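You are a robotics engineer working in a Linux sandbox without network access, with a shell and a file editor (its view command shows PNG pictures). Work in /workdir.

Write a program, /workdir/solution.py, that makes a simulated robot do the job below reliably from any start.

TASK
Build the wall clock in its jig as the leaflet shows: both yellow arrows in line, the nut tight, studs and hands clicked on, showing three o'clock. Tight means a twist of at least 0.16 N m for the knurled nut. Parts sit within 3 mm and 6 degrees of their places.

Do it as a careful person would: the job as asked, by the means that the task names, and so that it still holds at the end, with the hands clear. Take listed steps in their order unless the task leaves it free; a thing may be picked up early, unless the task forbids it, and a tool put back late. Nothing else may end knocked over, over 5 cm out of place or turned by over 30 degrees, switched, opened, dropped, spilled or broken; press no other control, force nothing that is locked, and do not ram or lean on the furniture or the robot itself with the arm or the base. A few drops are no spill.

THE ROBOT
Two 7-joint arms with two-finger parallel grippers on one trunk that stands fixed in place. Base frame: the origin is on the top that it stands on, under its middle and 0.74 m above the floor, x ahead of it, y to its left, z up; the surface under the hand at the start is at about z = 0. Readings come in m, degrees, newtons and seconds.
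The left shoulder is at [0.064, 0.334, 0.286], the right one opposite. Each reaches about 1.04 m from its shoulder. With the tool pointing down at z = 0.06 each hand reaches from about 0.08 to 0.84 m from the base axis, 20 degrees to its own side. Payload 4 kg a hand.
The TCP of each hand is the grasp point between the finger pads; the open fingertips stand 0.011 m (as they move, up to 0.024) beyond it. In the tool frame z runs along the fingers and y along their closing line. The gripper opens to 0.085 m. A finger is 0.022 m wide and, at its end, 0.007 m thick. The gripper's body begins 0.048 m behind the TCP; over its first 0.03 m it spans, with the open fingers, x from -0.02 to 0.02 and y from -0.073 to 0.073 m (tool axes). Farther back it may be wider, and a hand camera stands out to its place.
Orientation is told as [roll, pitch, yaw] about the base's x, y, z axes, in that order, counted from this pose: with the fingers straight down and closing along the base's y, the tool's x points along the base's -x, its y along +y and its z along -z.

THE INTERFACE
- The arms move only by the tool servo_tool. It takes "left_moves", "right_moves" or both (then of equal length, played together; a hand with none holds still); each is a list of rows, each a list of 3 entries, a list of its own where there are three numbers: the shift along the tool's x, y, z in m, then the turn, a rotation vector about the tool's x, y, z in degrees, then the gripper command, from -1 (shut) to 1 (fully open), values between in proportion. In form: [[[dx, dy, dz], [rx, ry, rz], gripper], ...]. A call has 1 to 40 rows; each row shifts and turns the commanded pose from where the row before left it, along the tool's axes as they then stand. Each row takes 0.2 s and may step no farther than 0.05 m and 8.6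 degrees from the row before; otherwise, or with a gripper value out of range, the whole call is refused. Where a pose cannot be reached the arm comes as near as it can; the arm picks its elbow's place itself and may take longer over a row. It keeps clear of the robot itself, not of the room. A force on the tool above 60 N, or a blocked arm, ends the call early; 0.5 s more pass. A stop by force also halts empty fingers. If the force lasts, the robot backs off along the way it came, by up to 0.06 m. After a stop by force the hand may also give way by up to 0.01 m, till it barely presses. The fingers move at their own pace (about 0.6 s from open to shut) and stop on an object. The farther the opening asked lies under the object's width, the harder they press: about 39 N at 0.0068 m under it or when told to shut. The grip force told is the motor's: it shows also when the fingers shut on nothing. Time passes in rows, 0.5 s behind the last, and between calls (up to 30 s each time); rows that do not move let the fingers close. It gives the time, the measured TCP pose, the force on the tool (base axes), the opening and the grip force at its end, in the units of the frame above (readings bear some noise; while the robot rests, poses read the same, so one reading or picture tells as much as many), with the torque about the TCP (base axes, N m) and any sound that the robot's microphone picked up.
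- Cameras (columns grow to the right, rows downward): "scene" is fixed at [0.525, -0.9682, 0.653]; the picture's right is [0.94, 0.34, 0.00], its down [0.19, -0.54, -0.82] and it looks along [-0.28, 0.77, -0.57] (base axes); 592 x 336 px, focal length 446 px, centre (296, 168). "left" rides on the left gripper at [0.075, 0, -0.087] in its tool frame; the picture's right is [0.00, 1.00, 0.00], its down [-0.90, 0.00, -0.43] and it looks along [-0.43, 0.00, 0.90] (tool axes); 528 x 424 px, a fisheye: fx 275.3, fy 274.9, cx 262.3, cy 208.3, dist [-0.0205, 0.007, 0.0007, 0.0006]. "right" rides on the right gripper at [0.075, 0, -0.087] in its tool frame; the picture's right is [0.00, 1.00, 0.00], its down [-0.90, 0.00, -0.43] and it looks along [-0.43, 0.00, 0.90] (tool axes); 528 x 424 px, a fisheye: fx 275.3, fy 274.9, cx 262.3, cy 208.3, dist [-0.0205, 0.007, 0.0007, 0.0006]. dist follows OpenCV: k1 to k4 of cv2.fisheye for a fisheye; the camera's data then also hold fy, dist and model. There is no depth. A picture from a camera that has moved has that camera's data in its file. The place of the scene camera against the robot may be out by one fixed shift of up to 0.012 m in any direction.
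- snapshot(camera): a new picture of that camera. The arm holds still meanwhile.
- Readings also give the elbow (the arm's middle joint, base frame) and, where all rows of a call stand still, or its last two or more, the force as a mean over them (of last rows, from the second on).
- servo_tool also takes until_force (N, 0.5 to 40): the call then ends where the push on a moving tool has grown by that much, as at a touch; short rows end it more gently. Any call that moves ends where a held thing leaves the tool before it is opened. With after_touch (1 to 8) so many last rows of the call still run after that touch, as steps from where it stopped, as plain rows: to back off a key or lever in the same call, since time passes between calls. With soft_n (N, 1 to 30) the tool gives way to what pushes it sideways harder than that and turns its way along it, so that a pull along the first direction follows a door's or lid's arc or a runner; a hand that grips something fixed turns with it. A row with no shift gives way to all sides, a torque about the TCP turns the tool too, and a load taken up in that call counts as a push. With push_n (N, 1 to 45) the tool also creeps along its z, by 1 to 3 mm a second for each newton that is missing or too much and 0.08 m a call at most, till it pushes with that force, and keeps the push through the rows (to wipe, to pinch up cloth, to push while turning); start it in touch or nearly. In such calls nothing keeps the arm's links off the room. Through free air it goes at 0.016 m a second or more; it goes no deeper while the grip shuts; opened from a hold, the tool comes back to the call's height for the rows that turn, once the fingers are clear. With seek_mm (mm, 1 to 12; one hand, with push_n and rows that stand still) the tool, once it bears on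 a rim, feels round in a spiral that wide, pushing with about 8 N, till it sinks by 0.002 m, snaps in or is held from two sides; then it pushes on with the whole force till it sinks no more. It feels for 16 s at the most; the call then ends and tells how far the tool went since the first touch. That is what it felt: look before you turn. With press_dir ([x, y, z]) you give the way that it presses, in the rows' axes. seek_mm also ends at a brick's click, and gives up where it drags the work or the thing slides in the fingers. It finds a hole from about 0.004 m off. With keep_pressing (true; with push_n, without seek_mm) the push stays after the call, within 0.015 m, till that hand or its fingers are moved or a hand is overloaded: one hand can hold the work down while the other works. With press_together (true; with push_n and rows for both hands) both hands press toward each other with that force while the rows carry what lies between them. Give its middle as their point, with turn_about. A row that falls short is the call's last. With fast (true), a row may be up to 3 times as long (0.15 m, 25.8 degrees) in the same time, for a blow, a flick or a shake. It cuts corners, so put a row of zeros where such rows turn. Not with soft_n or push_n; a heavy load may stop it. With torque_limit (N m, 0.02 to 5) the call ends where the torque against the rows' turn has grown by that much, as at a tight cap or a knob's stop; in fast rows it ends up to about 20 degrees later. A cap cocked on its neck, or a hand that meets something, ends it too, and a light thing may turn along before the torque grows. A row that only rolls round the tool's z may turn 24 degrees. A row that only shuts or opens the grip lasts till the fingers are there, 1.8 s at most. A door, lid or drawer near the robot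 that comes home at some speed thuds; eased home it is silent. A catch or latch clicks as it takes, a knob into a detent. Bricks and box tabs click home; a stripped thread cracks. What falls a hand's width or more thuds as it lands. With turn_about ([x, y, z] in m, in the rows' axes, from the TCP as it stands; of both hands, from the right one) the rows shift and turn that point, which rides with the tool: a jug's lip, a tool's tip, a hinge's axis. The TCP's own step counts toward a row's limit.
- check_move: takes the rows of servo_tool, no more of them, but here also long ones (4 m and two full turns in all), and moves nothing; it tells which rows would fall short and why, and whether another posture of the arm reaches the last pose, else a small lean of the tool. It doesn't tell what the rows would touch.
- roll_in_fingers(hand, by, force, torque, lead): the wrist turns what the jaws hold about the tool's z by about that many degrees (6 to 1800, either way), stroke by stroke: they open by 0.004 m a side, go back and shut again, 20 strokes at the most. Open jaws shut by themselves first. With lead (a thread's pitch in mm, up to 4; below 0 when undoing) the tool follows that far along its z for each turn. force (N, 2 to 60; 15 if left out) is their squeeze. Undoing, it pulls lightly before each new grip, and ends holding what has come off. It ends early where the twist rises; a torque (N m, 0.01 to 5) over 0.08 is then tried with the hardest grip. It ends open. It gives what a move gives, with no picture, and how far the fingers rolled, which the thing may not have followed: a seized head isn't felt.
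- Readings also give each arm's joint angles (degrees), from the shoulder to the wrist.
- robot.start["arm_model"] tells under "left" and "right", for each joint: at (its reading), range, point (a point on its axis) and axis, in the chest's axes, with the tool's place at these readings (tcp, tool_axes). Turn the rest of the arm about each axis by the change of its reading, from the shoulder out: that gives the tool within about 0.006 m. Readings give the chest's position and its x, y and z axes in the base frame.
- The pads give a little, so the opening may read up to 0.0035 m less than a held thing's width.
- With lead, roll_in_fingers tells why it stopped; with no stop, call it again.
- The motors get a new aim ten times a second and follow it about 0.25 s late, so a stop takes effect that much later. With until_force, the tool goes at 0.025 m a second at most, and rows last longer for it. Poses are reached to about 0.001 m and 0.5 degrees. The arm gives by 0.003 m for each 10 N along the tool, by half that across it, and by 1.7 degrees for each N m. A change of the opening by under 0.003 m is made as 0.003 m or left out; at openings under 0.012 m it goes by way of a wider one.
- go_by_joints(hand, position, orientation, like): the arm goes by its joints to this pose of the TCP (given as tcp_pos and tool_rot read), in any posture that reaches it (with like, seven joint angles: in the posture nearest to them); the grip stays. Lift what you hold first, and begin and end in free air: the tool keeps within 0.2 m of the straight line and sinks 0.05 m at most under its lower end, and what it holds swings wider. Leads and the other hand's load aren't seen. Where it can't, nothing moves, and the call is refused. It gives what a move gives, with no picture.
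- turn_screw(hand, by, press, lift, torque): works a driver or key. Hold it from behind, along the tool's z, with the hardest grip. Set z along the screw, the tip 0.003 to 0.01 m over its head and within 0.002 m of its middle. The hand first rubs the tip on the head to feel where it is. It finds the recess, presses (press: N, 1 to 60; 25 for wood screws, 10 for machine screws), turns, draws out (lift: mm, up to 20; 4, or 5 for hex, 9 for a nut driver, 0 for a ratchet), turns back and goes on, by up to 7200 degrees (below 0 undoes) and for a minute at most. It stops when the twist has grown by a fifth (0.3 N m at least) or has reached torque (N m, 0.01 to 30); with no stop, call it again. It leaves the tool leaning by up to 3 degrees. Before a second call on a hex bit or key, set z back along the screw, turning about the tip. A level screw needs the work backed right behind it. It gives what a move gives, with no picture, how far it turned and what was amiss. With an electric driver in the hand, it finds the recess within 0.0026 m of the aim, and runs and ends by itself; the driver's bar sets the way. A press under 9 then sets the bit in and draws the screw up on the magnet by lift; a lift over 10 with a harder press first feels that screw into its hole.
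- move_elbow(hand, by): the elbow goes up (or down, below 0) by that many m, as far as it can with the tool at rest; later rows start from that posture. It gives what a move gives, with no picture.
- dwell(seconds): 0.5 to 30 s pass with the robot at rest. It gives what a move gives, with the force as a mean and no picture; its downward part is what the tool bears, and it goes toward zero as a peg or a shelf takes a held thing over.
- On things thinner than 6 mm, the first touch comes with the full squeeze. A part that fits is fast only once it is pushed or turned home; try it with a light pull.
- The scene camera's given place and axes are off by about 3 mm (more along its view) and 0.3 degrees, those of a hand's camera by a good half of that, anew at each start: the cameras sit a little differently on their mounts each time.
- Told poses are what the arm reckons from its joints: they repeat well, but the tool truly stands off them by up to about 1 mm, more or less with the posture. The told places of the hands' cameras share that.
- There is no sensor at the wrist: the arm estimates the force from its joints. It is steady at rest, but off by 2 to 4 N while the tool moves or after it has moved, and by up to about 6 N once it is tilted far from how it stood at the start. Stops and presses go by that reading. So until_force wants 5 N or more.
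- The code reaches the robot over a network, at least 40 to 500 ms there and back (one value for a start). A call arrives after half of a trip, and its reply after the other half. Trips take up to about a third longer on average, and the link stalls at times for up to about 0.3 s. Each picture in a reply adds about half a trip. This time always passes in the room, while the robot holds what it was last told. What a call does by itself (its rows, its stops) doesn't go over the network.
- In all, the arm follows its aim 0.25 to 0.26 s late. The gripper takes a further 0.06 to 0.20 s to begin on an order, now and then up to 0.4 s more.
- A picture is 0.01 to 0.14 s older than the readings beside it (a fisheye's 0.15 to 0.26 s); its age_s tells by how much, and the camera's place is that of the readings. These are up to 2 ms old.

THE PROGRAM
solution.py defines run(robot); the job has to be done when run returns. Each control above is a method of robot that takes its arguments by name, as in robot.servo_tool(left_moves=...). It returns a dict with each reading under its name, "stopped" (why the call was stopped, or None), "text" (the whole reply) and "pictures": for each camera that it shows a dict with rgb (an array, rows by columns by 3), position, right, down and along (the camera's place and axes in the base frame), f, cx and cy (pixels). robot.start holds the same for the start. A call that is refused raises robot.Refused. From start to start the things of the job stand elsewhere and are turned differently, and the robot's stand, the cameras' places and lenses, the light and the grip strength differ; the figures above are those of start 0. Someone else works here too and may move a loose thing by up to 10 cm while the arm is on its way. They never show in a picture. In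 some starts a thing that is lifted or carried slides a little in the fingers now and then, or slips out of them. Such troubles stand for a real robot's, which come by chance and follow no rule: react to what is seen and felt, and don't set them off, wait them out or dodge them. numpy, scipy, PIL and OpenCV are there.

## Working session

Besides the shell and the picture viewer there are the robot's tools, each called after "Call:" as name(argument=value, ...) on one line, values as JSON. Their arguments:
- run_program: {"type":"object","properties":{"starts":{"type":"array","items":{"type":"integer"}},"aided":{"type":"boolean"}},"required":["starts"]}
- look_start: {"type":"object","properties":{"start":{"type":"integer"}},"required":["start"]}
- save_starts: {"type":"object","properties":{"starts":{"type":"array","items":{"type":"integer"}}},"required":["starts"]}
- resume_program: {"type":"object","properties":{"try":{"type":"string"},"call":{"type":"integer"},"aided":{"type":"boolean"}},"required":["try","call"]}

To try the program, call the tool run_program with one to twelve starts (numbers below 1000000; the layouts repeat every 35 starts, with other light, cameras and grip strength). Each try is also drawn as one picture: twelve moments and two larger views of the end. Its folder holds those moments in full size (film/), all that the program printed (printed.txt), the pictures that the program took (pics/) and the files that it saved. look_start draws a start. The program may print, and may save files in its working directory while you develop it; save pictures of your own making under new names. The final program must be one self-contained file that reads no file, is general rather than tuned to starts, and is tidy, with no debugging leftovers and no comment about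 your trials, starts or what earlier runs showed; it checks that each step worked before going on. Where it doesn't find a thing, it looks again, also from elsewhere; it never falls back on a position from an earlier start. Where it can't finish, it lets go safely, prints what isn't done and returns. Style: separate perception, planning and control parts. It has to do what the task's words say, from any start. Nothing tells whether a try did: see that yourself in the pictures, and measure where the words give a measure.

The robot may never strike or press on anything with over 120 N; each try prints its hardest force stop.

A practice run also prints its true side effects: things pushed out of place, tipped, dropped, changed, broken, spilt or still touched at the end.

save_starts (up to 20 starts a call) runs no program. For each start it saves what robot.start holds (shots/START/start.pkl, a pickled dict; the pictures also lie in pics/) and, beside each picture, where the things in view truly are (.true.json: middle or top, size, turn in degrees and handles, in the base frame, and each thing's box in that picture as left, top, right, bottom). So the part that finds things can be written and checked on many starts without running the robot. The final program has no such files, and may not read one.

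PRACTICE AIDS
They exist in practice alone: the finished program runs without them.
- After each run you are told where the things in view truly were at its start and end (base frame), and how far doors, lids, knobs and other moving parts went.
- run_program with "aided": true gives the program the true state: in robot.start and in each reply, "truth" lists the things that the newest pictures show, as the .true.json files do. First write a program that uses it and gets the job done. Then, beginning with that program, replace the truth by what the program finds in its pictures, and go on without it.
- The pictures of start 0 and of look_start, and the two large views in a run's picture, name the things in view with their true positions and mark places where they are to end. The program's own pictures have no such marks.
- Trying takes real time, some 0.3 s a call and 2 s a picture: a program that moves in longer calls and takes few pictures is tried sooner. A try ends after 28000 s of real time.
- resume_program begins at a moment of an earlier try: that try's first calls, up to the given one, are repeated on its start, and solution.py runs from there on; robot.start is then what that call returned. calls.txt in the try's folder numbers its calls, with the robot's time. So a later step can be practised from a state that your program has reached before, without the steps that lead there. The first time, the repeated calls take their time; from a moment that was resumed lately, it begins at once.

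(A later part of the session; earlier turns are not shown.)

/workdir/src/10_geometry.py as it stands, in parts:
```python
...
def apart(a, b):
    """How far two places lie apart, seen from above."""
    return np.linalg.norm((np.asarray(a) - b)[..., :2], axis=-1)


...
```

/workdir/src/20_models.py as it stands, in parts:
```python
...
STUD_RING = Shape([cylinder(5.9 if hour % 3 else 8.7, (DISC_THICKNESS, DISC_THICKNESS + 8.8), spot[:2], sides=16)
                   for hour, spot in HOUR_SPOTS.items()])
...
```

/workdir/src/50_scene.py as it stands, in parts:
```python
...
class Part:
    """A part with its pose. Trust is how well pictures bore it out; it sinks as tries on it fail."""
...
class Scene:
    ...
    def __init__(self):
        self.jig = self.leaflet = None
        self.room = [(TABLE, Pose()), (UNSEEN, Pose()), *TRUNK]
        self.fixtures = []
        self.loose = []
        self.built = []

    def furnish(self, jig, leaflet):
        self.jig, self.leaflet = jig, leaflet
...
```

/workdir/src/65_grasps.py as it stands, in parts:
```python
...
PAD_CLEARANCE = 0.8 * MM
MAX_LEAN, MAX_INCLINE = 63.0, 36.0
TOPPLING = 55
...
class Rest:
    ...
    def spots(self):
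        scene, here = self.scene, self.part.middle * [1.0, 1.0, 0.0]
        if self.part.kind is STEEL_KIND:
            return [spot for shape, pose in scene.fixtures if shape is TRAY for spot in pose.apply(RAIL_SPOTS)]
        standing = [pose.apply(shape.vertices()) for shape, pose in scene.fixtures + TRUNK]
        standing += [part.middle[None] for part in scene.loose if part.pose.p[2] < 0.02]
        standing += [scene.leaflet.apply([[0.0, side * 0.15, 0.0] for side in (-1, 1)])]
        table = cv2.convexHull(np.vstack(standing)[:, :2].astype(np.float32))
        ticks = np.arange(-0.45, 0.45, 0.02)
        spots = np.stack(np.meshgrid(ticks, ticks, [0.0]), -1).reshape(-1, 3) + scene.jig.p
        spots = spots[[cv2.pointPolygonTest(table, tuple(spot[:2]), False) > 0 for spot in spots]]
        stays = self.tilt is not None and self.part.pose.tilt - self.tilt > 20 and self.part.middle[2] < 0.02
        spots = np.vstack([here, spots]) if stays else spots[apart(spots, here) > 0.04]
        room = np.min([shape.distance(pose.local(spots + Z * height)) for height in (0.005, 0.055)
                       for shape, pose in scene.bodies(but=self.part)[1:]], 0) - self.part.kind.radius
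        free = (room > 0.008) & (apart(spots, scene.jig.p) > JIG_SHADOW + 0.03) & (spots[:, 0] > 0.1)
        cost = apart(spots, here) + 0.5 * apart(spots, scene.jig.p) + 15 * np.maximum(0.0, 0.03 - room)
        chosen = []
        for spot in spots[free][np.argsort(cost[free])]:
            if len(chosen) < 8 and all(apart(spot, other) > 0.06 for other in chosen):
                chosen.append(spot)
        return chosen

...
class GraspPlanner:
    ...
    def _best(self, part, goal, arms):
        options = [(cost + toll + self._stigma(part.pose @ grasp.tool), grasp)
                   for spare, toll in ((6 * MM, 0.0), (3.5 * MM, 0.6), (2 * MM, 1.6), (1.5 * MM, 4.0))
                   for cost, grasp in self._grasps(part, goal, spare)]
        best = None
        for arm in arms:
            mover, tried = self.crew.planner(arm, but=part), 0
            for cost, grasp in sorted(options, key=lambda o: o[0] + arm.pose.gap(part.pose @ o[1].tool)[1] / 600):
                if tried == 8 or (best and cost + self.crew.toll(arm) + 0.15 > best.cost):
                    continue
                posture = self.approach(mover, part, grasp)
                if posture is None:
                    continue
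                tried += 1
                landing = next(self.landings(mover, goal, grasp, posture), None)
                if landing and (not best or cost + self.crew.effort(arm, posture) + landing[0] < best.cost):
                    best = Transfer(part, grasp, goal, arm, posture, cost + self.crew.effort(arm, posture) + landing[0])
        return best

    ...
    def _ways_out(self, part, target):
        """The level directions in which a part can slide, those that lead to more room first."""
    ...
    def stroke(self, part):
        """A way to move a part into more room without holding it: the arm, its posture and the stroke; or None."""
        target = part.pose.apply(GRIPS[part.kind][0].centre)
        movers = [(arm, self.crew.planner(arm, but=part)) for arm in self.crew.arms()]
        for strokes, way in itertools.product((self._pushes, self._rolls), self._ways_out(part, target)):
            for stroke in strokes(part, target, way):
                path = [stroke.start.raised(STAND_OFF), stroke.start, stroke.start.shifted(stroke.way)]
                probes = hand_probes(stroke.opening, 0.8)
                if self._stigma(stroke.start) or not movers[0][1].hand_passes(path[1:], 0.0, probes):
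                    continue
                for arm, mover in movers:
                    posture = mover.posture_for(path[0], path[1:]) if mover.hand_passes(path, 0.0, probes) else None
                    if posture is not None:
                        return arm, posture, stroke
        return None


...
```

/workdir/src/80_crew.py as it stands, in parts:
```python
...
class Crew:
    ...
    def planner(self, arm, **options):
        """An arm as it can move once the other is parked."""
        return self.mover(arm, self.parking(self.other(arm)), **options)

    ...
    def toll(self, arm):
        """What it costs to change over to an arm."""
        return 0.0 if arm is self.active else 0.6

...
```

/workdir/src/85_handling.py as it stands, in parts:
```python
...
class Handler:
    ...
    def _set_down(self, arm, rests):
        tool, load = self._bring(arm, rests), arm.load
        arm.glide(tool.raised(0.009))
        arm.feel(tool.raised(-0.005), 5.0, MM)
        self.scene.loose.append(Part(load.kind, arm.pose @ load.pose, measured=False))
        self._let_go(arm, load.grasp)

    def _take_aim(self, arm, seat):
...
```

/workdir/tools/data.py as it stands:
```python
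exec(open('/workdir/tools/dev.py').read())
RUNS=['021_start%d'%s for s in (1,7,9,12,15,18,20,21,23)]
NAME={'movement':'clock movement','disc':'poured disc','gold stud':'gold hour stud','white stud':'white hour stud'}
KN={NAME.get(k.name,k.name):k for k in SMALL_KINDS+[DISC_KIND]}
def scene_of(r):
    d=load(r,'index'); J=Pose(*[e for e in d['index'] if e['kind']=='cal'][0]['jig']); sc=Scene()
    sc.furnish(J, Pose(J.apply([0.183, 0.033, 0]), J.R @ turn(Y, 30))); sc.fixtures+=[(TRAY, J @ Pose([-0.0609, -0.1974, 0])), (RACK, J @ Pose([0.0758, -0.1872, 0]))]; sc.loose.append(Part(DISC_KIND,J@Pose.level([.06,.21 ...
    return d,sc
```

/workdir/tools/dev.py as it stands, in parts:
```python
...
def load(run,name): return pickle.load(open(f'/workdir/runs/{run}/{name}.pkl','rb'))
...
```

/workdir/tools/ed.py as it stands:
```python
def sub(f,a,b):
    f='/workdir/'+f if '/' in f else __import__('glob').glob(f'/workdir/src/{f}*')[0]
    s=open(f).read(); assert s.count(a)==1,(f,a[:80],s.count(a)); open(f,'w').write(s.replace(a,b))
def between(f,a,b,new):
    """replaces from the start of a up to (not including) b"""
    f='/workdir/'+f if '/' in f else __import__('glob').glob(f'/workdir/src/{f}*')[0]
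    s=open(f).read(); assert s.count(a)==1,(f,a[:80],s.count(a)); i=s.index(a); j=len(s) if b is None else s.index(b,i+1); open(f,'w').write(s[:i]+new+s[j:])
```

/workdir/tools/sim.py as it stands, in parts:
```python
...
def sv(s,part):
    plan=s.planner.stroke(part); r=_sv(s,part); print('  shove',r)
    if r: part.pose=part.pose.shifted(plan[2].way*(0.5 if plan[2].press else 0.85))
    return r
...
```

```bash
cd /workdir; export OMP_NUM_THREADS=1; sed -i "s/print('  shove',r)/print('  shove',r,part.kind.name,np.round(s.scene.jig.local(part.middle)*1000),round(part.pose.tilt),round(heading(part.pose.axis)-s.scene.jig.yaw),plan and (np.round(s.scene.jig.R.T@plan[2].way*1000),plan[2].opening,plan[2].press))/" tools/sim.py; V=1 timeout 560 python3 tools/sim.py 21 2>&1 | grep -v -- "-> stud\|-> rest 0" | cut -c1-130 | head -32
```

```text
  shove True white stud [-7. 61. 11.] 87 177 (array([21., -0.,  0.]), 0.05, 0.0)
  shove True white stud [10. 61. 11.] 87 177 (array([21., -0.,  0.]), 0.0, 0.0)
  shove True white stud [28. 61. 11.] 87 177 (array([-4., 15.,  0.]), 0.0, 0.001)
  shove True white stud [26. 69. 11.] 87 177 (array([-10.,  17.,   0.]), 0.0, 0.001)
  white stud at [21. 77. 11.] tilt 87 -> rest None right cost 1.2 slant 75 spare 3.5
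  movement at [-243.  -54.    7.] tilt 0 -> movement right cost 2.1 slant 0 spare 6.0
  rubber washer at [-100. -145.   19.] tilt 0 -> rubber washer right cost 0.7 slant 0 spare 6.0
  steel washer at [-100. -197.   19.] tilt 0 -> steel washer left cost 1.0 slant 12 spare 6.0
  knurled nut at [ -54. -256.   12.] tilt 0 -> knurled nut right cost 1.2 slant 0 spare 6.0
  white stud at [150.  70.   6.] tilt 87 -> rest None left cost 0.8 slant 75 spare 6.0
  white stud at [150. 130.   6.] tilt 87 -> rest None left cost 1.1 slant 75 spare 6.0
  white stud at [150.  70.   6.] tilt 87 -> rest None left cost 0.8 slant 75 spare 6.0
  white stud at [150. 130.   6.] tilt 87 -> rest None left cost 1.1 slant 75 spare 6.0
  white stud at [150.  70.   6.] tilt 87 -> rest None left cost 1.1 slant 75 spare 6.0
  white stud at [150. 130.   6.] tilt 87 -> rest None left cost 1.0 slant 75 spare 6.0
  white stud at [150.  70.   6.] tilt 87 -> rest None left cost 0.8 slant 75 spare 6.0
  white stud at [150. 130.   6.] tilt 87 -> rest None left cost 0.9 slant 75 spare 6.0
  white stud at [150.  70.   6.] tilt 87 -> rest None left cost 0.8 slant 75 spare 6.0
  white stud at [150. 130.   6.] tilt 87 -> rest None left cost 1.1 slant 75 spare 6.0
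  white stud at [150.  70.   6.] tilt 87 -> rest None left cost 0.8 slant 75 spare 6.0
  white stud at [150. 130.   6.] tilt 87 -> rest None left cost 0.8 slant 75 spare 6.0
  white stud at [150.  70.   6.] tilt 87 -> rest None left cost 0.8 slant 75 spare 6.0
  white stud at [150. 130.   6.] tilt 87 -> rest None left cost 0.8 slant 75 spare 6.0
  white stud at [150.  70.   6.] tilt 87 -> rest None left cost 0.9 slant 75 spare 6.0
  white stud at [150. 130.   6.] tilt 87 -> rest None left cost 0.8 slant 75 spare 6.0
giving up too many tries
21 todo ['stud at 4', 'stud at 5', 'stud at 7', 'stud at 8', 'hour hand', 'minute hand'] sim 1239 s, calls 601, cpu 287
```

```bash
cd /workdir; python3 - <<'E'
exec(open('/workdir/tools/ed.py').read())
sub('65','''        for strokes, way in itertools.product((self._pushes, self._rolls), self._ways_out(part, target)):''','''        for way, strokes in itertools.product(self._ways_out(part, target), (self._pushes, self._rolls)):''')
sub('65','''            mover, tried = self.crew.planner(arm, but=part), 0
''','''            mover, tried = self.crew.planner(arm, but=part), collections.Counter()
''')
sub('65','''                if tried == 8 or (best and cost + self.crew.toll(arm) + 0.15 > best.cost):
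                    continue
''','''                axes = grasp.tool.R.round(2).tobytes()
                if len(tried) == 12 or tried[axes] == 2 or (best and cost + self.crew.toll(arm) + 0.15 > best.cost):
                    continue
''')
sub('65','''                tried += 1
''','''                tried[axes] += 1
''')
sub('65','''        chosen = []
        for spot in spots[free]''','''        cost += 0.06 * sum(apart(spots, spot) < 0.04 for spot in scene.last_stops[-6:]) * (self.tilt is None)
        chosen = []
        for spot in spots[free]''')
sub('50','''        self.built = []
''','''        self.built = []
        self.last_stops = []
''')
sub('85','''        self.scene.loose.append(Part(load.kind, arm.pose @ load.pose, measured=False))
''','''        self.scene.loose.append(Part(load.kind, arm.pose @ load.pose, measured=False))
        self.scene.last_stops.append(self.scene.loose[-1].middle)
''')
E
export OMP_NUM_THREADS=1; (V=1 timeout 560 python3 tools/sim.py 21 2>&1 | grep -v -- "-> stud\|-> rest 0" | cut -c1-130 | head -24 > /tmp/s1.txt & timeout 560 python3 tools/sim.py 20 23 18 > /tmp/s2.txt 2>&1; wait); grep -v "movement\|washer\|nut" /tmp/s1.txt; cut -c1-130 /tmp/s2.txt
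```

```text
  shove True white stud [-7. 61. 11.] 87 177 (array([ 7., 12.,  0.]), 0.0, 0.001)
  white stud at [-4. 67. 11.] tilt 87 -> rest None right cost 6.5 slant 90 spare 1.5
  white stud at [-130.  -90.    6.] tilt 87 -> rest None right cost 1.8 slant 75 spare 6.0
  white stud at [107.  96.   6.] tilt 90 -> rest None right cost 0.5 slant 102 spare 6.0
  white stud at [ 165. -113.    6.] tilt 90 -> rest None right cost 0.6 slant 102 spare 6.0
  white stud at [134. -42.   6.] tilt 90 -> rest None right cost 1.3 slant 90 spare 3.5
  white stud at [150.  70.   6.] tilt 90 -> rest None right cost 0.3 slant 90 spare 6.0
  white stud at [130. 110.   6.] tilt 90 -> rest None right cost 0.7 slant 90 spare 6.0
  white stud at [150.  70.   6.] tilt 90 -> rest None right cost 0.5 slant 90 spare 6.0
  white stud at [150. -70.   6.] tilt 90 -> rest None right cost 0.4 slant 90 spare 6.0
  hour hand at [ -56. -177.   22.] tilt 0 -> hour hand right cost 0.7 slant 0 spare 6.0
21 todo [] sim 1321 s, calls 641, cpu 137
  shove True hour hand [ -41. -174.   21.] 45 18 (array([ 15., -15.,  -0.]), 0.0, 0.0)
  shove True hour hand [ -28. -187.   23.] 45 18 (array([ 18., -10.,  -0.]), 0.0, 0.0)
  shove True hour hand [ -13. -196.   24.] 45 18 (array([ 15., -15.,  -0.]), 0.0, 0.0)
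  shove True hour hand [  -0. -208.   25.] 45 18 (array([ 15., -15.,  -0.]), 0.0, 0.0)
  shove True hour hand [  13. -221.   20.] 45 18 (array([-15., -15.,   0.]), 0.0, 0.0)
  shove True hour hand [  -0. -234.   21.] 45 18 (array([ 15., -15.,  -0.]), 0.0, 0.0)
  shove True hour hand [  13. -246.   20.] 45 18 (array([-0., 21.,  0.]), 0.0, 0.0)
  shove True hour hand [  13. -228.   20.] 45 18 (array([-20.,  -6.,   0.]), 0.0, 0.0)
  shove True hour hand [  -5. -233.   21.] 45 18 (array([ 15., -15.,  -0.]), 0.0, 0.0)
  shove True hour hand [   8. -246.   17.] 45 18 (array([  0., -21.,  -0.]), 0.05, 0.0)
  shove True hour hand [   8. -263.   17.] 45 18 (array([ 5., 20.,  0.]), 0.0, 0.0)
  shove True hour hand [  13. -246.   20.] 45 18 (array([-0., 21.,  0.]), 0.0, 0.0)
  shove True hour hand [  13. -228.   20.] 45 18 (array([-20.,  -6.,   0.]), 0.0, 0.0)
  shove True hour hand [  -5. -233.   21.] 45 18 (array([ 15., -15.,  -0.]), 0.0, 0.0)
  shove True hour hand [   8. -246.   17.] 45 18 (array([  0., -21.,  -0.]), 0.05, 0.0)
  shove True hour hand [   8. -263.   17.] 45 18 (array([ 5., 20.,  0.]), 0.0, 0.0)
giving up too many tries
20 todo ['hour hand', 'minute hand'] sim 1603 s, calls 747, cpu 131
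Setback: the right arm fell short.
23 todo [] sim 1272 s, calls 608, cpu 157
Setback: the white stud can't be put down as it is held.
Setback: the white stud can't be put down as it is held.
18 todo [] sim 1544 s, calls 737, cpu 138
```

```bash
cd /workdir; sed -i 's/MAX_LEAN, MAX_INCLINE = 63.0, 36.0/MAX_LEAN, MAX_INCLINE = 63.0, 46.0/' src/65_grasps.py
python3 tools/build.py exp/rec.py exp/dev.py; OMP_NUM_THREADS=1 python3 tools/smoke.py 2>&1 | tail -3 | cut -c1-200; df -h /workdir | tail -1
```

```text
3084 lines
!! The clock is built. (call 207)
!! END 515.5570465003362 cpu 14.524747553 MB 113

/dev/vda        252G  5.9G   76G   8% /
```

Call:
run_program(starts=[141,142,146,148,152,157,158,160,161,163,166,171], aided=true)

```text
start 141: the program ran to its end; ended at 2683 s after 1066 calls; force stops 0; side effects: none; picture: runs/034_start141/film.png
truly, at the start (base frame, m): clock movement middle [0.103, -0.088, 0.026], turned 122.0 degrees; rubber washer middle [0.356, -0.302, 0.019], turned -45.0 degrees; poured disc middle [0.214, 0.066, 0.057], turned -20.0 degrees; steel washer middle [0.392, -0.339, 0.019], turned -45.0 degrees; knurled nut middle [0.449, -0.366, 0.012], turned 39.0 degrees; hour hand middle [0.409, -0.293, 0.022], turned -45.0 degrees; minute hand middle [0.43, -0.272, 0.019], turned -136.0 degrees; gold hour stud middle [0.573, -0.337, 0.008], turned -54.0 degrees; white hour stud middle [0.465, -0.502, 0.006], turned -140.0 degrees; white hour stud middle [0.439, -0.069, 0.006], turned -3.0 degrees; gold hour stud middle [0.588, -0.376, 0.008], turned -129.0 degrees; white hour stud middle [0.323, -0.365, 0.006], turned 33.0 degrees; white hour stud middle [0.265, -0.417, 0.006], turned -58.0 degrees; gold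 hour stud middle [0.274, -0.244, 0.008], turned 27.0 degrees; white hour stud middle [0.402, -0.21, 0.008], turned 11.0 degrees; white hour stud middle [0.352, 0.012, 0.006], turned -167.0 degrees
truly, at the end (base frame, m): poured disc middle [0.324, -0.128, 0.059], turned -45.0 degrees; knurled nut middle [0.324, -0.128, 0.071], turned 57.0 degrees; hour hand middle [0.337, -0.143, 0.08], turned -48.0 degrees; minute hand middle [0.345, -0.107, 0.088], turned -45.0 degrees; gold hour stud middle [0.377, -0.076, 0.067], turned -40.0 degrees; white hour stud middle [0.395, -0.109, 0.067], turned -140.0 degrees; white hour stud middle [0.253, -0.109, 0.067], turned -97.0 degrees; gold hour stud middle [0.271, -0.18, 0.067], turned -118.0 degrees; white hour stud middle [0.342, -0.2, 0.067], turned -30.0 degrees; white hour stud middle [0.344, -0.057, 0.067], turned -12.0 degrees; gold hour stud middle [0.272, -0.075, 0.067], turned 13.0 degrees; white hour stud middle [0.395, -0.148, 0.067], turned -48.0 degrees; white hour stud middle [0.252, -0.147, 0.067], turned -176.0 degrees; gold hour stud middle [0.376, -0.181, 0.067], turned 51.0 degrees; white hour stud middle [0.304, -0.199, 0.067], turned 44.0 degrees; white hour stud middle [0.305, -0.056, 0.067], turned -41.0 degrees

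start 142: the program ran to its end; ended at 2235 s after 1095 calls; force stops 0; side effects: none; picture: runs/034_start142/film.png
truly, at the start (base frame, m): clock movement middle [0.062, -0.203, 0.026], turned 128.0 degrees; rubber washer middle [0.32, -0.267, 0.019], turned -45.0 degrees; poured disc middle [0.179, 0.101, 0.057], turned -20.0 degrees; steel washer middle [0.357, -0.303, 0.019], turned -45.0 degrees; knurled nut middle [0.408, -0.313, 0.012], turned 29.0 degrees; hour hand middle [0.374, -0.258, 0.022], turned -45.0 degrees; minute hand middle [0.425, -0.264, 0.018], turned -134.0 degrees; gold hour stud middle [0.553, -0.282, 0.008], turned -147.0 degrees; white hour stud middle [0.209, -0.279, 0.006], turned 154.0 degrees; white hour stud middle [0.16, -0.296, 0.006], turned -179.0 degrees; gold hour stud middle [0.261, -0.155, 0.014], turned -122.0 degrees; white hour stud middle [0.248, -0.035, 0.012], turned -31.0 degrees; white hour stud middle [0.413, -0.04, 0.006], turned -95.0 degrees; gold hour stud middle [0.287, 0.069, 0.008], turned 148.0 degrees; white hour stud middle [0.088, -0.049, 0.006], turned 100.0 degrees; white hour stud middle [0.233, -0.207, 0.006], turned 40.0 degrees
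truly, at the end (base frame, m): poured disc middle [0.289, -0.094, 0.059], turned -46.0 degrees; knurled nut middle [0.289, -0.094, 0.071], turned 30.0 degrees; hour hand middle [0.303, -0.108, 0.08], turned -46.0 degrees; minute hand middle [0.31, -0.073, 0.088], turned -46.0 degrees; gold hour stud middle [0.341, -0.147, 0.067], turned -120.0 degrees; white hour stud middle [0.36, -0.114, 0.067], turned -47.0 degrees; white hour stud middle [0.361, -0.076, 0.067], turned 27.0 degrees; gold hour stud middle [0.236, -0.145, 0.067], turned -127.0 degrees; white hour stud middle [0.269, -0.165, 0.067], turned 155.0 degrees; white hour stud middle [0.31, -0.022, 0.067], turned -55.0 degrees; gold hour stud middle [0.342, -0.042, 0.067], turned 157.0 degrees; white hour stud middle [0.271, -0.022, 0.067], turned -60.0 degrees; white hour stud middle [0.218, -0.112, 0.067], turned -129.0 degrees; gold hour stud middle [0.238, -0.041, 0.067], turned -143.0 degrees; white hour stud middle [0.307, -0.165, 0.067], turned 156.0 degrees; white hour stud middle [0.218, -0.073, 0.067], turned 3.0 degrees

start 146: the program ran to its end; ended at 3107 s after 1359 calls; force stops 0; side effects: none; picture: runs/034_start146/film.png
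truly, at the start (base frame, m): clock movement middle [0.123, -0.13, 0.026], turned -103.0 degrees; rubber washer middle [0.356, -0.302, 0.019], turned -45.0 degrees; poured disc middle [0.214, 0.066, 0.057], turned -20.0 degrees; steel washer middle [0.392, -0.339, 0.019], turned -45.0 degrees; knurled nut middle [0.444, -0.36, 0.012], turned 40.0 degrees; hour hand middle [0.409, -0.293, 0.022], turned -45.0 degrees; minute hand middle [0.452, -0.26, 0.02], turned 135.0 degrees; gold hour stud middle [0.539, -0.103, 0.008], turned -174.0 degrees; white hour stud middle [0.407, -0.191, 0.006], turned -36.0 degrees; white hour stud middle [0.495, -0.251, 0.013], turned 152.0 degrees; gold hour stud middle [0.247, -0.395, 0.008], turned -100.0 degrees; white hour stud middle [0.393, -0.109, 0.012], turned 46.0 degrees; white hour stud middle [0.257, -0.271, 0.006], turned -154.0 degrees; gold hour stud middle [0.298, -0.351, 0.008], turned -124.0 degrees; white hour stud middle [0.656, -0.282, 0.006], turned -55.0 degrees; white hour stud middle [0.229, -0.038, 0.006], turned -112.0 degrees
truly, at the end (base frame, m): clock movement middle [0.33, -0.122, 0.066], turned -45.0 degrees; poured disc middle [0.323, -0.129, 0.059], turned -45.0 degrees; knurled nut middle [0.324, -0.128, 0.071], turned 39.0 degrees; hour hand middle [0.409, -0.293, 0.022], turned -45.0 degrees; minute hand middle [0.467, -0.253, 0.005], turned 133.0 degrees; gold hour stud middle [0.376, -0.076, 0.067], turned -150.0 degrees; white hour stud middle [0.304, -0.2, 0.067], turned 133.0 degrees; white hour stud middle [0.395, -0.11, 0.067], turned 142.0 degrees; gold hour stud middle [0.376, -0.181, 0.067], turned -109.0 degrees; white hour stud middle [0.395, -0.148, 0.067], turned -3.0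 degrees; white hour stud middle [0.252, -0.11, 0.067], turned 115.0 degrees; gold hour stud middle [0.271, -0.077, 0.067], turned -72.0 degrees; white hour stud middle [0.252, -0.148, 0.067], turned -175.0 degrees; white hour stud middle [0.113, -0.06, 0.008], turned -44.0 degrees; gold hour stud middle [0.271, -0.181, 0.067], turned -72.0 degrees; white hour stud middle [0.304, -0.057, 0.067], turned -24.0 degrees

start 148: the program ran to its end; ended at 1720 s after 768 calls; force stops 0; side effects: none; picture: runs/034_start148/film.png
truly, at the start (base frame, m): clock movement middle [0.174, -0.279, 0.026], turned -176.0 degrees; rubber washer middle [0.356, -0.302, 0.019], turned -45.0 degrees; poured disc middle [0.214, 0.066, 0.057], turned -20.0 degrees; steel washer middle [0.392, -0.339, 0.019], turned -45.0 degrees; knurled nut middle [0.449, -0.369, 0.012], turned 39.0 degrees; hour hand middle [0.421, -0.299, 0.021], turned -37.0 degrees; minute hand middle [0.463, -0.291, 0.022], turned -135.0 degrees; gold hour stud middle [0.518, -0.369, 0.008], turned 24.0 degrees; white hour stud middle [0.438, -0.089, 0.006], turned -85.0 degrees; white hour stud middle [0.568, -0.396, 0.006], turned -115.0 degrees; gold hour stud middle [0.298, -0.365, 0.008], turned -95.0 degrees; white hour stud middle [0.487, -0.077, 0.006], turned -171.0 degrees; white hour stud middle [0.2, -0.171, 0.006], turned 13.0 degrees; gold hour stud middle [0.434, -0.035, 0.008], turned -155.0 degrees; white hour stud middle [0.343, -0.389, 0.006], turned 24.0 degrees; white hour stud middle [0.36, -0.178, 0.012], turned 99.0 degrees
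truly, at the end (base frame, m): clock movement middle [0.331, -0.122, 0.066], turned -44.0 degrees; poured disc middle [0.324, -0.129, 0.059], turned -46.0 degrees; knurled nut middle [0.324, -0.129, 0.071], turned 151.0 degrees; hour hand middle [0.421, -0.299, 0.021], turned -37.0 degrees; minute hand middle [0.463, -0.291, 0.022], turned -135.0 degrees; gold hour stud middle [0.376, -0.182, 0.067], turned 38.0 degrees; white hour stud middle [0.438, -0.089, 0.006], turned -85.0 degrees; white hour stud middle [0.568, -0.396, 0.006], turned -115.0 degrees; gold hour stud middle [0.377, -0.077, 0.067], turned -94.0 degrees; white hour stud middle [0.487, -0.077, 0.006], turned -171.0 degrees; white hour stud middle [0.2, -0.171, 0.006], turned 13.0 degrees; gold hour stud middle [0.271, -0.181, 0.067], turned -91.0 degrees; white hour stud middle [0.343, -0.389, 0.006], turned 24.0 degrees; white hour stud middle [0.274, -0.278, 0.006], turned 170.0 degrees; gold hour stud middle [0.304, -0.198, 0.015], turned -131.0 degrees; white hour stud middle [0.651, -0.24, 0.006], turned -25.0 degrees

start 152: the program ran to its end; ended at 2393 s after 1035 calls; force stops 0; side effects: none; picture: runs/034_start152/film.png
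truly, at the start (base frame, m): clock movement middle [0.094, -0.193, 0.026], turned -27.0 degrees; rubber washer middle [0.32, -0.267, 0.019], turned -45.0 degrees; poured disc middle [0.179, 0.101, 0.057], turned -20.0 degrees; steel washer middle [0.357, -0.303, 0.019], turned -45.0 degrees; knurled nut middle [0.409, -0.317, 0.012], turned 52.0 degrees; hour hand middle [0.374, -0.258, 0.022], turned -45.0 degrees; minute hand middle [0.416, -0.25, 0.027], turned -139.0 degrees; gold hour stud middle [0.469, -0.317, 0.009], turned -134.0 degrees; white hour stud middle [0.29, -0.199, 0.008], turned -74.0 degrees; white hour stud middle [0.514, -0.36, 0.006], turned 91.0 degrees; gold hour stud middle [0.529, -0.104, 0.008], turned -39.0 degrees; white hour stud middle [0.134, -0.067, 0.006], turned 33.0 degrees; white hour stud middle [0.369, 0.035, 0.006], turned -18.0 degrees; gold hour stud middle [0.656, -0.204, 0.008], turned 134.0 degrees; white hour stud middle [0.325, 0.029, 0.006], turned 179.0 degrees; white hour stud middle [0.336, -0.141, 0.012], turned -43.0 degrees
truly, at the end (base frame, m): clock movement middle [0.295, -0.087, 0.066], turned -44.0 degrees; poured disc middle [0.289, -0.093, 0.059], turned -45.0 degrees; knurled nut middle [0.288, -0.093, 0.071], turned 48.0 degrees; hour hand middle [0.374, -0.258, 0.022], turned -45.0 degrees; minute hand middle [0.416, -0.25, 0.027], turned -139.0 degrees; gold hour stud middle [0.236, -0.041, 0.067], turned 80.0 degrees; white hour stud middle [0.27, -0.022, 0.067], turned -16.0 degrees; white hour stud middle [0.36, -0.075, 0.067], turned 105.0 degrees; gold hour stud middle [0.341, -0.146, 0.067], turned -21.0 degrees; white hour stud middle [0.269, -0.165, 0.067], turned -176.0 degrees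; white hour stud middle [0.307, -0.165, 0.067], turned 150.0 degrees; gold hour stud middle [0.341, -0.041, 0.067], turned 147.0 degrees; white hour stud middle [0.36, -0.113, 0.067], turned -41.0 degrees; white hour stud middle [0.217, -0.112, 0.067], turned -25.0 degrees; gold hour stud middle [0.236, -0.145, 0.067], turned -7.0 degrees; white hour stud middle [0.076, 0.023, 0.006], turned 13.0 degrees

start 157: the program ran to its end; ended at 2291 s after 1152 calls; force stops 0; side effects: none; picture: runs/034_start157/film.png
truly, at the start (base frame, m): clock movement middle [0.164, -0.242, 0.026], turned -60.0 degrees; rubber washer middle [0.356, -0.302, 0.019], turned -45.0 degrees; poured disc middle [0.214, 0.066, 0.057], turned -20.0 degrees; steel washer middle [0.392, -0.339, 0.019], turned -45.0 degrees; knurled nut middle [0.451, -0.362, 0.012], turned 43.0 degrees; hour hand middle [0.409, -0.294, 0.022], turned -45.0 degrees; minute hand middle [0.451, -0.281, 0.024], turned -137.0 degrees; gold hour stud middle [0.226, -0.421, 0.008], turned -106.0 degrees; white hour stud middle [0.275, -0.171, 0.012], turned -100.0 degrees; white hour stud middle [0.493, -0.457, 0.006], turned 20.0 degrees; gold hour stud middle [0.566, -0.365, 0.008], turned 175.0 degrees; white hour stud middle [0.239, -0.207, 0.006], turned 15.0 degrees; white hour stud middle [0.44, -0.084, 0.006], turned 34.0 degrees; gold hour stud middle [0.42, -0.031, 0.008], turned 29.0 degrees; white hour stud middle [0.243, -0.361, 0.006], turned 79.0 degrees; white hour stud middle [0.481, -0.342, 0.016], turned -112.0 degrees
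truly, at the end (base frame, m): clock movement middle [0.33, -0.122, 0.066], turned -46.0 degrees; poured disc middle [0.324, -0.128, 0.059], turned -47.0 degrees; steel washer middle [0.324, -0.128, 0.067], turned -37.0 degrees; knurled nut middle [0.324, -0.129, 0.071], turned 38.0 degrees; hour hand middle [0.338, -0.142, 0.08], turned -43.0 degrees; minute hand middle [0.451, -0.281, 0.024], turned -137.0 degrees; gold hour stud middle [0.27, -0.179, 0.067], turned -146.0 degrees; white hour stud middle [0.395, -0.15, 0.067], turned 31.0 degrees; white hour stud middle [0.252, -0.145, 0.067], turned 69.0 degrees; gold hour stud middle [0.374, -0.183, 0.067], turned -172.0 degrees; white hour stud middle [0.34, -0.2, 0.067], turned 179.0 degrees; white hour stud middle [0.346, -0.058, 0.067], turned 8.0 degrees; gold hour stud middle [0.274, -0.074, 0.067], turned 47.0 degrees; white hour stud middle [0.302, -0.199, 0.067], turned -52.0 degrees; white hour stud middle [0.396, -0.112, 0.067], turned -91.0 degrees; gold hour stud middle [0.378, -0.078, 0.067], turned 154.0 degrees

start 158: the program ran to its end; ended at 3006 s after 1277 calls; force stops 0; side effects: none; picture: runs/034_start158/film.png
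truly, at the start (base frame, m): clock movement middle [0.108, -0.174, 0.026], turned -179.0 degrees; rubber washer middle [0.356, -0.302, 0.019], turned -45.0 degrees; poured disc middle [0.214, 0.066, 0.057], turned -20.0 degrees; steel washer middle [0.392, -0.339, 0.019], turned -45.0 degrees; knurled nut middle [0.437, -0.359, 0.017], turned 46.0 degrees; hour hand middle [0.423, -0.297, 0.021], turned -46.0 degrees; minute hand middle [0.444, -0.272, 0.022], turned -135.0 degrees; gold hour stud middle [0.702, -0.246, 0.008], turned 144.0 degrees; white hour stud middle [0.47, -0.428, 0.006], turned -8.0 degrees; white hour stud middle [0.663, -0.157, 0.006], turned 135.0 degrees; gold hour stud middle [0.241, -0.186, 0.007], turned -63.0 degrees; white hour stud middle [0.482, -0.074, 0.006], turned -67.0 degrees; white hour stud middle [0.45, -0.029, 0.006], turned 24.0 degrees; gold hour stud middle [0.624, -0.379, 0.008], turned -122.0 degrees; white hour stud middle [0.255, -0.257, 0.006], turned 175.0 degrees; white hour stud middle [0.168, -0.102, 0.006], turned 155.0 degrees
truly, at the end (base frame, m): poured disc middle [0.324, -0.129, 0.059], turned -44.0 degrees; knurled nut middle [0.324, -0.129, 0.071], turned 31.0 degrees; hour hand middle [0.338, -0.143, 0.08], turned -44.0 degrees; minute hand middle [0.345, -0.109, 0.087], turned -46.0 degrees; gold hour stud middle [0.376, -0.076, 0.067], turned 162.0 degrees; white hour stud middle [0.306, -0.201, 0.067], turned 12.0 degrees; white hour stud middle [0.344, -0.2, 0.067], turned -34.0 degrees; gold hour stud middle [0.271, -0.078, 0.067], turned -83.0 degrees; white hour stud middle [0.252, -0.111, 0.067], turned 154.0 degrees; white hour stud middle [0.304, -0.058, 0.067], turned 76.0 degrees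; gold hour stud middle [0.272, -0.182, 0.067], turned -96.0 degrees; white hour stud middle [0.342, -0.057, 0.067], turned -3.0 degrees; white hour stud middle [0.253, -0.149, 0.067], turned -176.0 degrees; gold hour stud middle [0.377, -0.181, 0.067], turned -171.0 degrees; white hour stud middle [0.396, -0.147, 0.067], turned -167.0 degrees; white hour stud middle [0.395, -0.109, 0.067], turned -15.0 degrees

start 160: the program ran to its end; ended at 2063 s after 959 calls; force stops 0; side effects: none; picture: runs/034_start160/film.png
truly, at the start (base frame, m): clock movement middle [0.115, -0.205, 0.026], turned 168.0 degrees; rubber washer middle [0.356, -0.302, 0.019], turned -45.0 degrees; poured disc middle [0.214, 0.066, 0.057], turned -20.0 degrees; steel washer middle [0.392, -0.339, 0.019], turned -45.0 degrees; knurled nut middle [0.475, -0.343, 0.012], turned 42.0 degrees; hour hand middle [0.418, -0.283, 0.02], turned -43.0 degrees; minute hand middle [0.458, -0.256, 0.013], turned -37.0 degrees; gold hour stud middle [0.539, -0.1, 0.008], turned -36.0 degrees; white hour stud middle [0.389, 0.047, 0.006], turned 83.0 degrees; white hour stud middle [0.284, -0.369, 0.006], turned 37.0 degrees; gold hour stud middle [0.445, 0.006, 0.008], turned 139.0 degrees; white hour stud middle [0.183, -0.14, 0.006], turned -137.0 degrees; white hour stud middle [0.219, -0.249, 0.006], turned 46.0 degrees; gold hour stud middle [0.28, -0.289, 0.008], turned 65.0 degrees; white hour stud middle [0.32, 0.007, 0.006], turned 145.0 degrees; white hour stud middle [0.462, -0.477, 0.006], turned -127.0 degrees
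truly, at the end (base frame, m): clock movement middle [0.33, -0.122, 0.066], turned -45.0 degrees; poured disc middle [0.324, -0.128, 0.059], turned -46.0 degrees; knurled nut middle [0.324, -0.128, 0.071], turned 39.0 degrees; hour hand middle [0.423, -0.27, 0.017], turned -30.0 degrees; minute hand middle [0.458, -0.256, 0.013], turned -37.0 degrees; gold hour stud middle [0.376, -0.181, 0.067], turned -39.0 degrees; white hour stud middle [0.304, -0.2, 0.067], turned -61.0 degrees; white hour stud middle [0.252, -0.109, 0.067], turned 27.0 degrees; gold hour stud middle [0.271, -0.18, 0.067], turned 141.0 degrees; white hour stud middle [0.305, -0.057, 0.067], turned 174.0 degrees; white hour stud middle [0.252, -0.147, 0.067], turned -17.0 degrees; gold hour stud middle [0.377, -0.077, 0.067], turned 69.0 degrees; white hour stud middle [0.344, -0.057, 0.067], turned -2.0 degrees; white hour stud middle [0.342, -0.2, 0.067], turned -83.0 degrees; gold hour stud middle [0.272, -0.076, 0.067], turned -6.0 degrees; white hour stud middle [0.395, -0.11, 0.067], turned -30.0 degrees

start 161: the program ran to its end; ended at 2663 s after 1186 calls; force stops 0; side effects: none; picture: runs/034_start161/film.png
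truly, at the start (base frame, m): clock movement middle [-0.005, 0.126, 0.026], turned 127.0 degrees; rubber washer middle [0.138, 0.035, 0.019], turned -90.0 degrees; poured disc middle [0.298, 0.395, 0.057], turned -65.0 degrees; steel washer middle [0.138, -0.017, 0.019], turned -90.0 degrees; knurled nut middle [0.183, -0.076, 0.012], turned -10.0 degrees; hour hand middle [0.182, 0.003, 0.022], turned -90.0 degrees; minute hand middle [0.229, -0.022, 0.028], turned 175.0 degrees; gold hour stud middle [0.421, 0.166, 0.008], turned 117.0 degrees; white hour stud middle [0.439, -0.15, 0.006], turned 30.0 degrees; white hour stud middle [0.412, -0.031, 0.006], turned -31.0 degrees; gold hour stud middle [0.16, -0.149, 0.008], turned 84.0 degrees; white hour stud middle [0.372, 0.138, 0.006], turned -162.0 degrees; white hour stud middle [0.344, 0.276, 0.006], turned 4.0 degrees; gold hour stud middle [0.165, 0.318, 0.008], turned 83.0 degrees; white hour stud middle [0.403, 0.066, 0.006], turned -173.0 degrees; white hour stud middle [0.23, 0.241, 0.012], turned -4.0 degrees
truly, at the end (base frame, m): clock movement middle [0.248, 0.18, 0.066], turned -90.0 degrees; poured disc middle [0.239, 0.181, 0.059], turned -92.0 degrees; steel washer middle [0.239, 0.18, 0.067], turned -104.0 degrees; knurled nut middle [0.239, 0.18, 0.071], turned -54.0 degrees; hour hand middle [0.238, 0.161, 0.08], turned -92.0 degrees; minute hand middle [0.268, 0.179, 0.088], turned -93.0 degrees; gold hour stud middle [0.313, 0.178, 0.067], turned 117.0 degrees; white hour stud middle [0.2, 0.118, 0.067], turned -122.0 degrees; white hour stud middle [0.173, 0.145, 0.067], turned -59.0 degrees; gold hour stud middle [0.165, 0.183, 0.067], turned 55.0 degrees; white hour stud middle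 [0.278, 0.243, 0.067], turned 121.0 degrees; white hour stud middle [0.304, 0.216, 0.067], turned 68.0 degrees; gold hour stud middle [0.236, 0.107, 0.067], turned 80.0 degrees; white hour stud middle [0.204, 0.246, 0.067], turned -4.0 degrees; white hour stud middle [0.176, 0.219, 0.067], turned 112.0 degrees; gold hour stud middle [0.241, 0.254, 0.067], turned 130.0 degrees

start 163: the program ran to its end; ended at 2811 s after 1278 calls; force stops 0; side effects: none; picture: runs/034_start163/film.png
truly, at the start (base frame, m): clock movement middle [0.091, -0.2, 0.026], turned 30.0 degrees; rubber washer middle [0.356, -0.302, 0.019], turned -45.0 degrees; poured disc middle [0.214, 0.066, 0.057], turned -20.0 degrees; steel washer middle [0.392, -0.339, 0.019], turned -45.0 degrees; knurled nut middle [0.444, -0.356, 0.012], turned 48.0 degrees; hour hand middle [0.409, -0.293, 0.022], turned -45.0 degrees; minute hand middle [0.461, -0.265, 0.012], turned -127.0 degrees; gold hour stud middle [0.247, -0.235, 0.008], turned 165.0 degrees; white hour stud middle [0.463, -0.033, 0.006], turned -130.0 degrees; white hour stud middle [0.229, -0.173, 0.008], turned 177.0 degrees; gold hour stud middle [0.37, -0.173, 0.014], turned -135.0 degrees; white hour stud middle [0.207, -0.302, 0.006], turned 117.0 degrees; white hour stud middle [0.573, -0.39, 0.006], turned 178.0 degrees; gold hour stud middle [0.351, -0.003, 0.008], turned 125.0 degrees; white hour stud middle [0.147, -0.103, 0.006], turned 88.0 degrees; white hour stud middle [0.252, -0.082, 0.012], turned -161.0 degrees
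truly, at the end (base frame, m): clock movement middle [0.33, -0.122, 0.066], turned -44.0 degrees; poured disc middle [0.324, -0.129, 0.059], turned -45.0 degrees; knurled nut middle [0.324, -0.129, 0.071], turned 46.0 degrees; hour hand middle [0.337, -0.144, 0.08], turned -48.0 degrees; minute hand middle [0.461, -0.265, 0.012], turned -127.0 degrees; gold hour stud middle [0.376, -0.076, 0.067], turned 178.0 degrees; white hour stud middle [0.252, -0.109, 0.067], turned 53.0 degrees; white hour stud middle [0.343, -0.057, 0.067], turned 127.0 degrees; gold hour stud middle [0.271, -0.181, 0.067], turned -169.0 degrees; white hour stud middle [0.395, -0.148, 0.067], turned 39.0 degrees; white hour stud middle [0.395, -0.109, 0.067], turned 156.0 degrees; gold hour stud middle [0.376, -0.181, 0.067], turned 146.0 degrees; white hour stud middle [0.252, -0.148, 0.067], turned -31.0 degrees; white hour stud middle [0.305, -0.057, 0.067], turned -146.0 degrees; gold hour stud middle [0.272, -0.076, 0.067], turned -154.0 degrees; white hour stud middle [0.305, -0.2, 0.067], turned -37.0 degrees

start 166: the program ran to its end; ended at 1451 s after 615 calls; force stops 0; side effects: none; picture: runs/034_start166/film.png
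truly, at the start (base frame, m): clock movement middle [0.134, -0.223, 0.026], turned -14.0 degrees; rubber washer middle [0.356, -0.302, 0.019], turned -45.0 degrees; poured disc middle [0.214, 0.066, 0.057], turned -20.0 degrees; steel washer middle [0.392, -0.339, 0.019], turned -45.0 degrees; knurled nut middle [0.429, -0.375, 0.022], turned 45.0 degrees; hour hand middle [0.409, -0.293, 0.022], turned -45.0 degrees; minute hand middle [0.458, -0.276, 0.025], turned -135.0 degrees; gold hour stud middle [0.449, -0.066, 0.008], turned -155.0 degrees; white hour stud middle [0.294, -0.07, 0.012], turned 135.0 degrees; white hour stud middle [0.287, -0.378, 0.006], turned 135.0 degrees; gold hour stud middle [0.637, -0.245, 0.008], turned -172.0 degrees; white hour stud middle [0.678, -0.296, 0.006], turned -34.0 degrees; white hour stud middle [0.217, -0.306, 0.006], turned -45.0 degrees; gold hour stud middle [0.338, 0.018, 0.008], turned 80.0 degrees; white hour stud middle [0.229, -0.247, 0.006], turned 111.0 degrees; white hour stud middle [0.565, -0.319, 0.006], turned 46.0 degrees
truly, at the end (base frame, m): clock movement middle [0.33, -0.123, 0.066], turned -45.0 degrees; poured disc middle [0.324, -0.13, 0.059], turned -46.0 degrees; knurled nut middle [0.324, -0.13, 0.071], turned 23.0 degrees; hour hand middle [0.409, -0.293, 0.022], turned -45.0 degrees; minute hand middle [0.458, -0.276, 0.025], turned -135.0 degrees; gold hour stud middle [0.449, -0.066, 0.008], turned -155.0 degrees; white hour stud middle [0.395, 0.023, 0.006], turned -173.0 degrees; white hour stud middle [0.287, -0.378, 0.006], turned 135.0 degrees; gold hour stud middle [0.637, -0.245, 0.008], turned -172.0 degrees; white hour stud middle [0.678, -0.296, 0.006], turned -34.0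 degrees; white hour stud middle [0.217, -0.306, 0.006], turned -45.0 degrees; gold hour stud middle [0.338, 0.018, 0.008], turned 80.0 degrees; white hour stud middle [0.229, -0.247, 0.006], turned 111.0 degrees; white hour stud middle [0.565, -0.319, 0.006], turned 46.0 degrees; gold hour stud middle [0.448, -0.015, 0.008], turned -42.0 degrees; white hour stud middle [0.336, -0.416, 0.006], turned 34.0 degrees

start 171: the program ran to its end; ended at 667 s after 273 calls; force stops 0; side effects: pc movement is still touched; picture: runs/034_start171/film.png
truly, at the start (base frame, m): clock movement middle [0.152, -0.233, 0.026], turned 28.0 degrees; rubber washer middle [0.356, -0.302, 0.019], turned -45.0 degrees; poured disc middle [0.214, 0.066, 0.057], turned -20.0 degrees; steel washer middle [0.392, -0.339, 0.019], turned -45.0 degrees; knurled nut middle [0.429, -0.376, 0.022], turned 45.0 degrees; hour hand middle [0.409, -0.293, 0.022], turned -45.0 degrees; minute hand middle [0.448, -0.289, 0.026], turned -135.0 degrees; gold hour stud middle [0.394, -0.465, 0.008], turned -83.0 degrees; white hour stud middle [0.271, -0.326, 0.006], turned -156.0 degrees; white hour stud middle [0.275, -0.413, 0.006], turned -34.0 degrees; gold hour stud middle [0.458, -0.023, 0.008], turned -47.0 degrees; white hour stud middle [0.216, -0.373, 0.006], turned 105.0 degrees; white hour stud middle [0.219, -0.202, 0.006], turned -118.0 degrees; gold hour stud middle [0.27, -0.167, 0.014], turned 10.0 degrees; white hour stud middle [0.602, -0.293, 0.006], turned 165.0 degrees; white hour stud middle [0.457, -0.344, 0.016], turned -179.0 degrees
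truly, at the end (base frame, m): clock movement middle [0.344, -0.123, 0.184], turned -11.0 degrees; rubber washer middle [0.356, -0.302, 0.019], turned -45.0 degrees; poured disc middle [0.214, 0.066, 0.057], turned -20.0 degrees; steel washer middle [0.392, -0.339, 0.019], turned -45.0 degrees; knurled nut middle [0.429, -0.376, 0.022], turned 45.0 degrees; hour hand middle [0.409, -0.293, 0.022], turned -45.0 degrees; minute hand middle [0.448, -0.289, 0.026], turned -135.0 degrees; gold hour stud middle [0.394, -0.465, 0.008], turned -83.0 degrees; white hour stud middle [0.271, -0.326, 0.006], turned -156.0 degrees; white hour stud middle [0.275, -0.413, 0.006], turned -34.0 degrees; gold hour stud middle [0.458, -0.023, 0.008], turned -47.0 degrees; white hour stud middle [0.216, -0.373, 0.006], turned 105.0 degrees; white hour stud middle [0.219, -0.202, 0.006], turned -118.0 degrees; gold hour stud middle [0.173, -0.159, 0.008], turned 27.0 degrees; white hour stud middle [0.602, -0.293, 0.006], turned 165.0 degrees; white hour stud middle [0.457, -0.344, 0.016], turned -179.0 degrees
```

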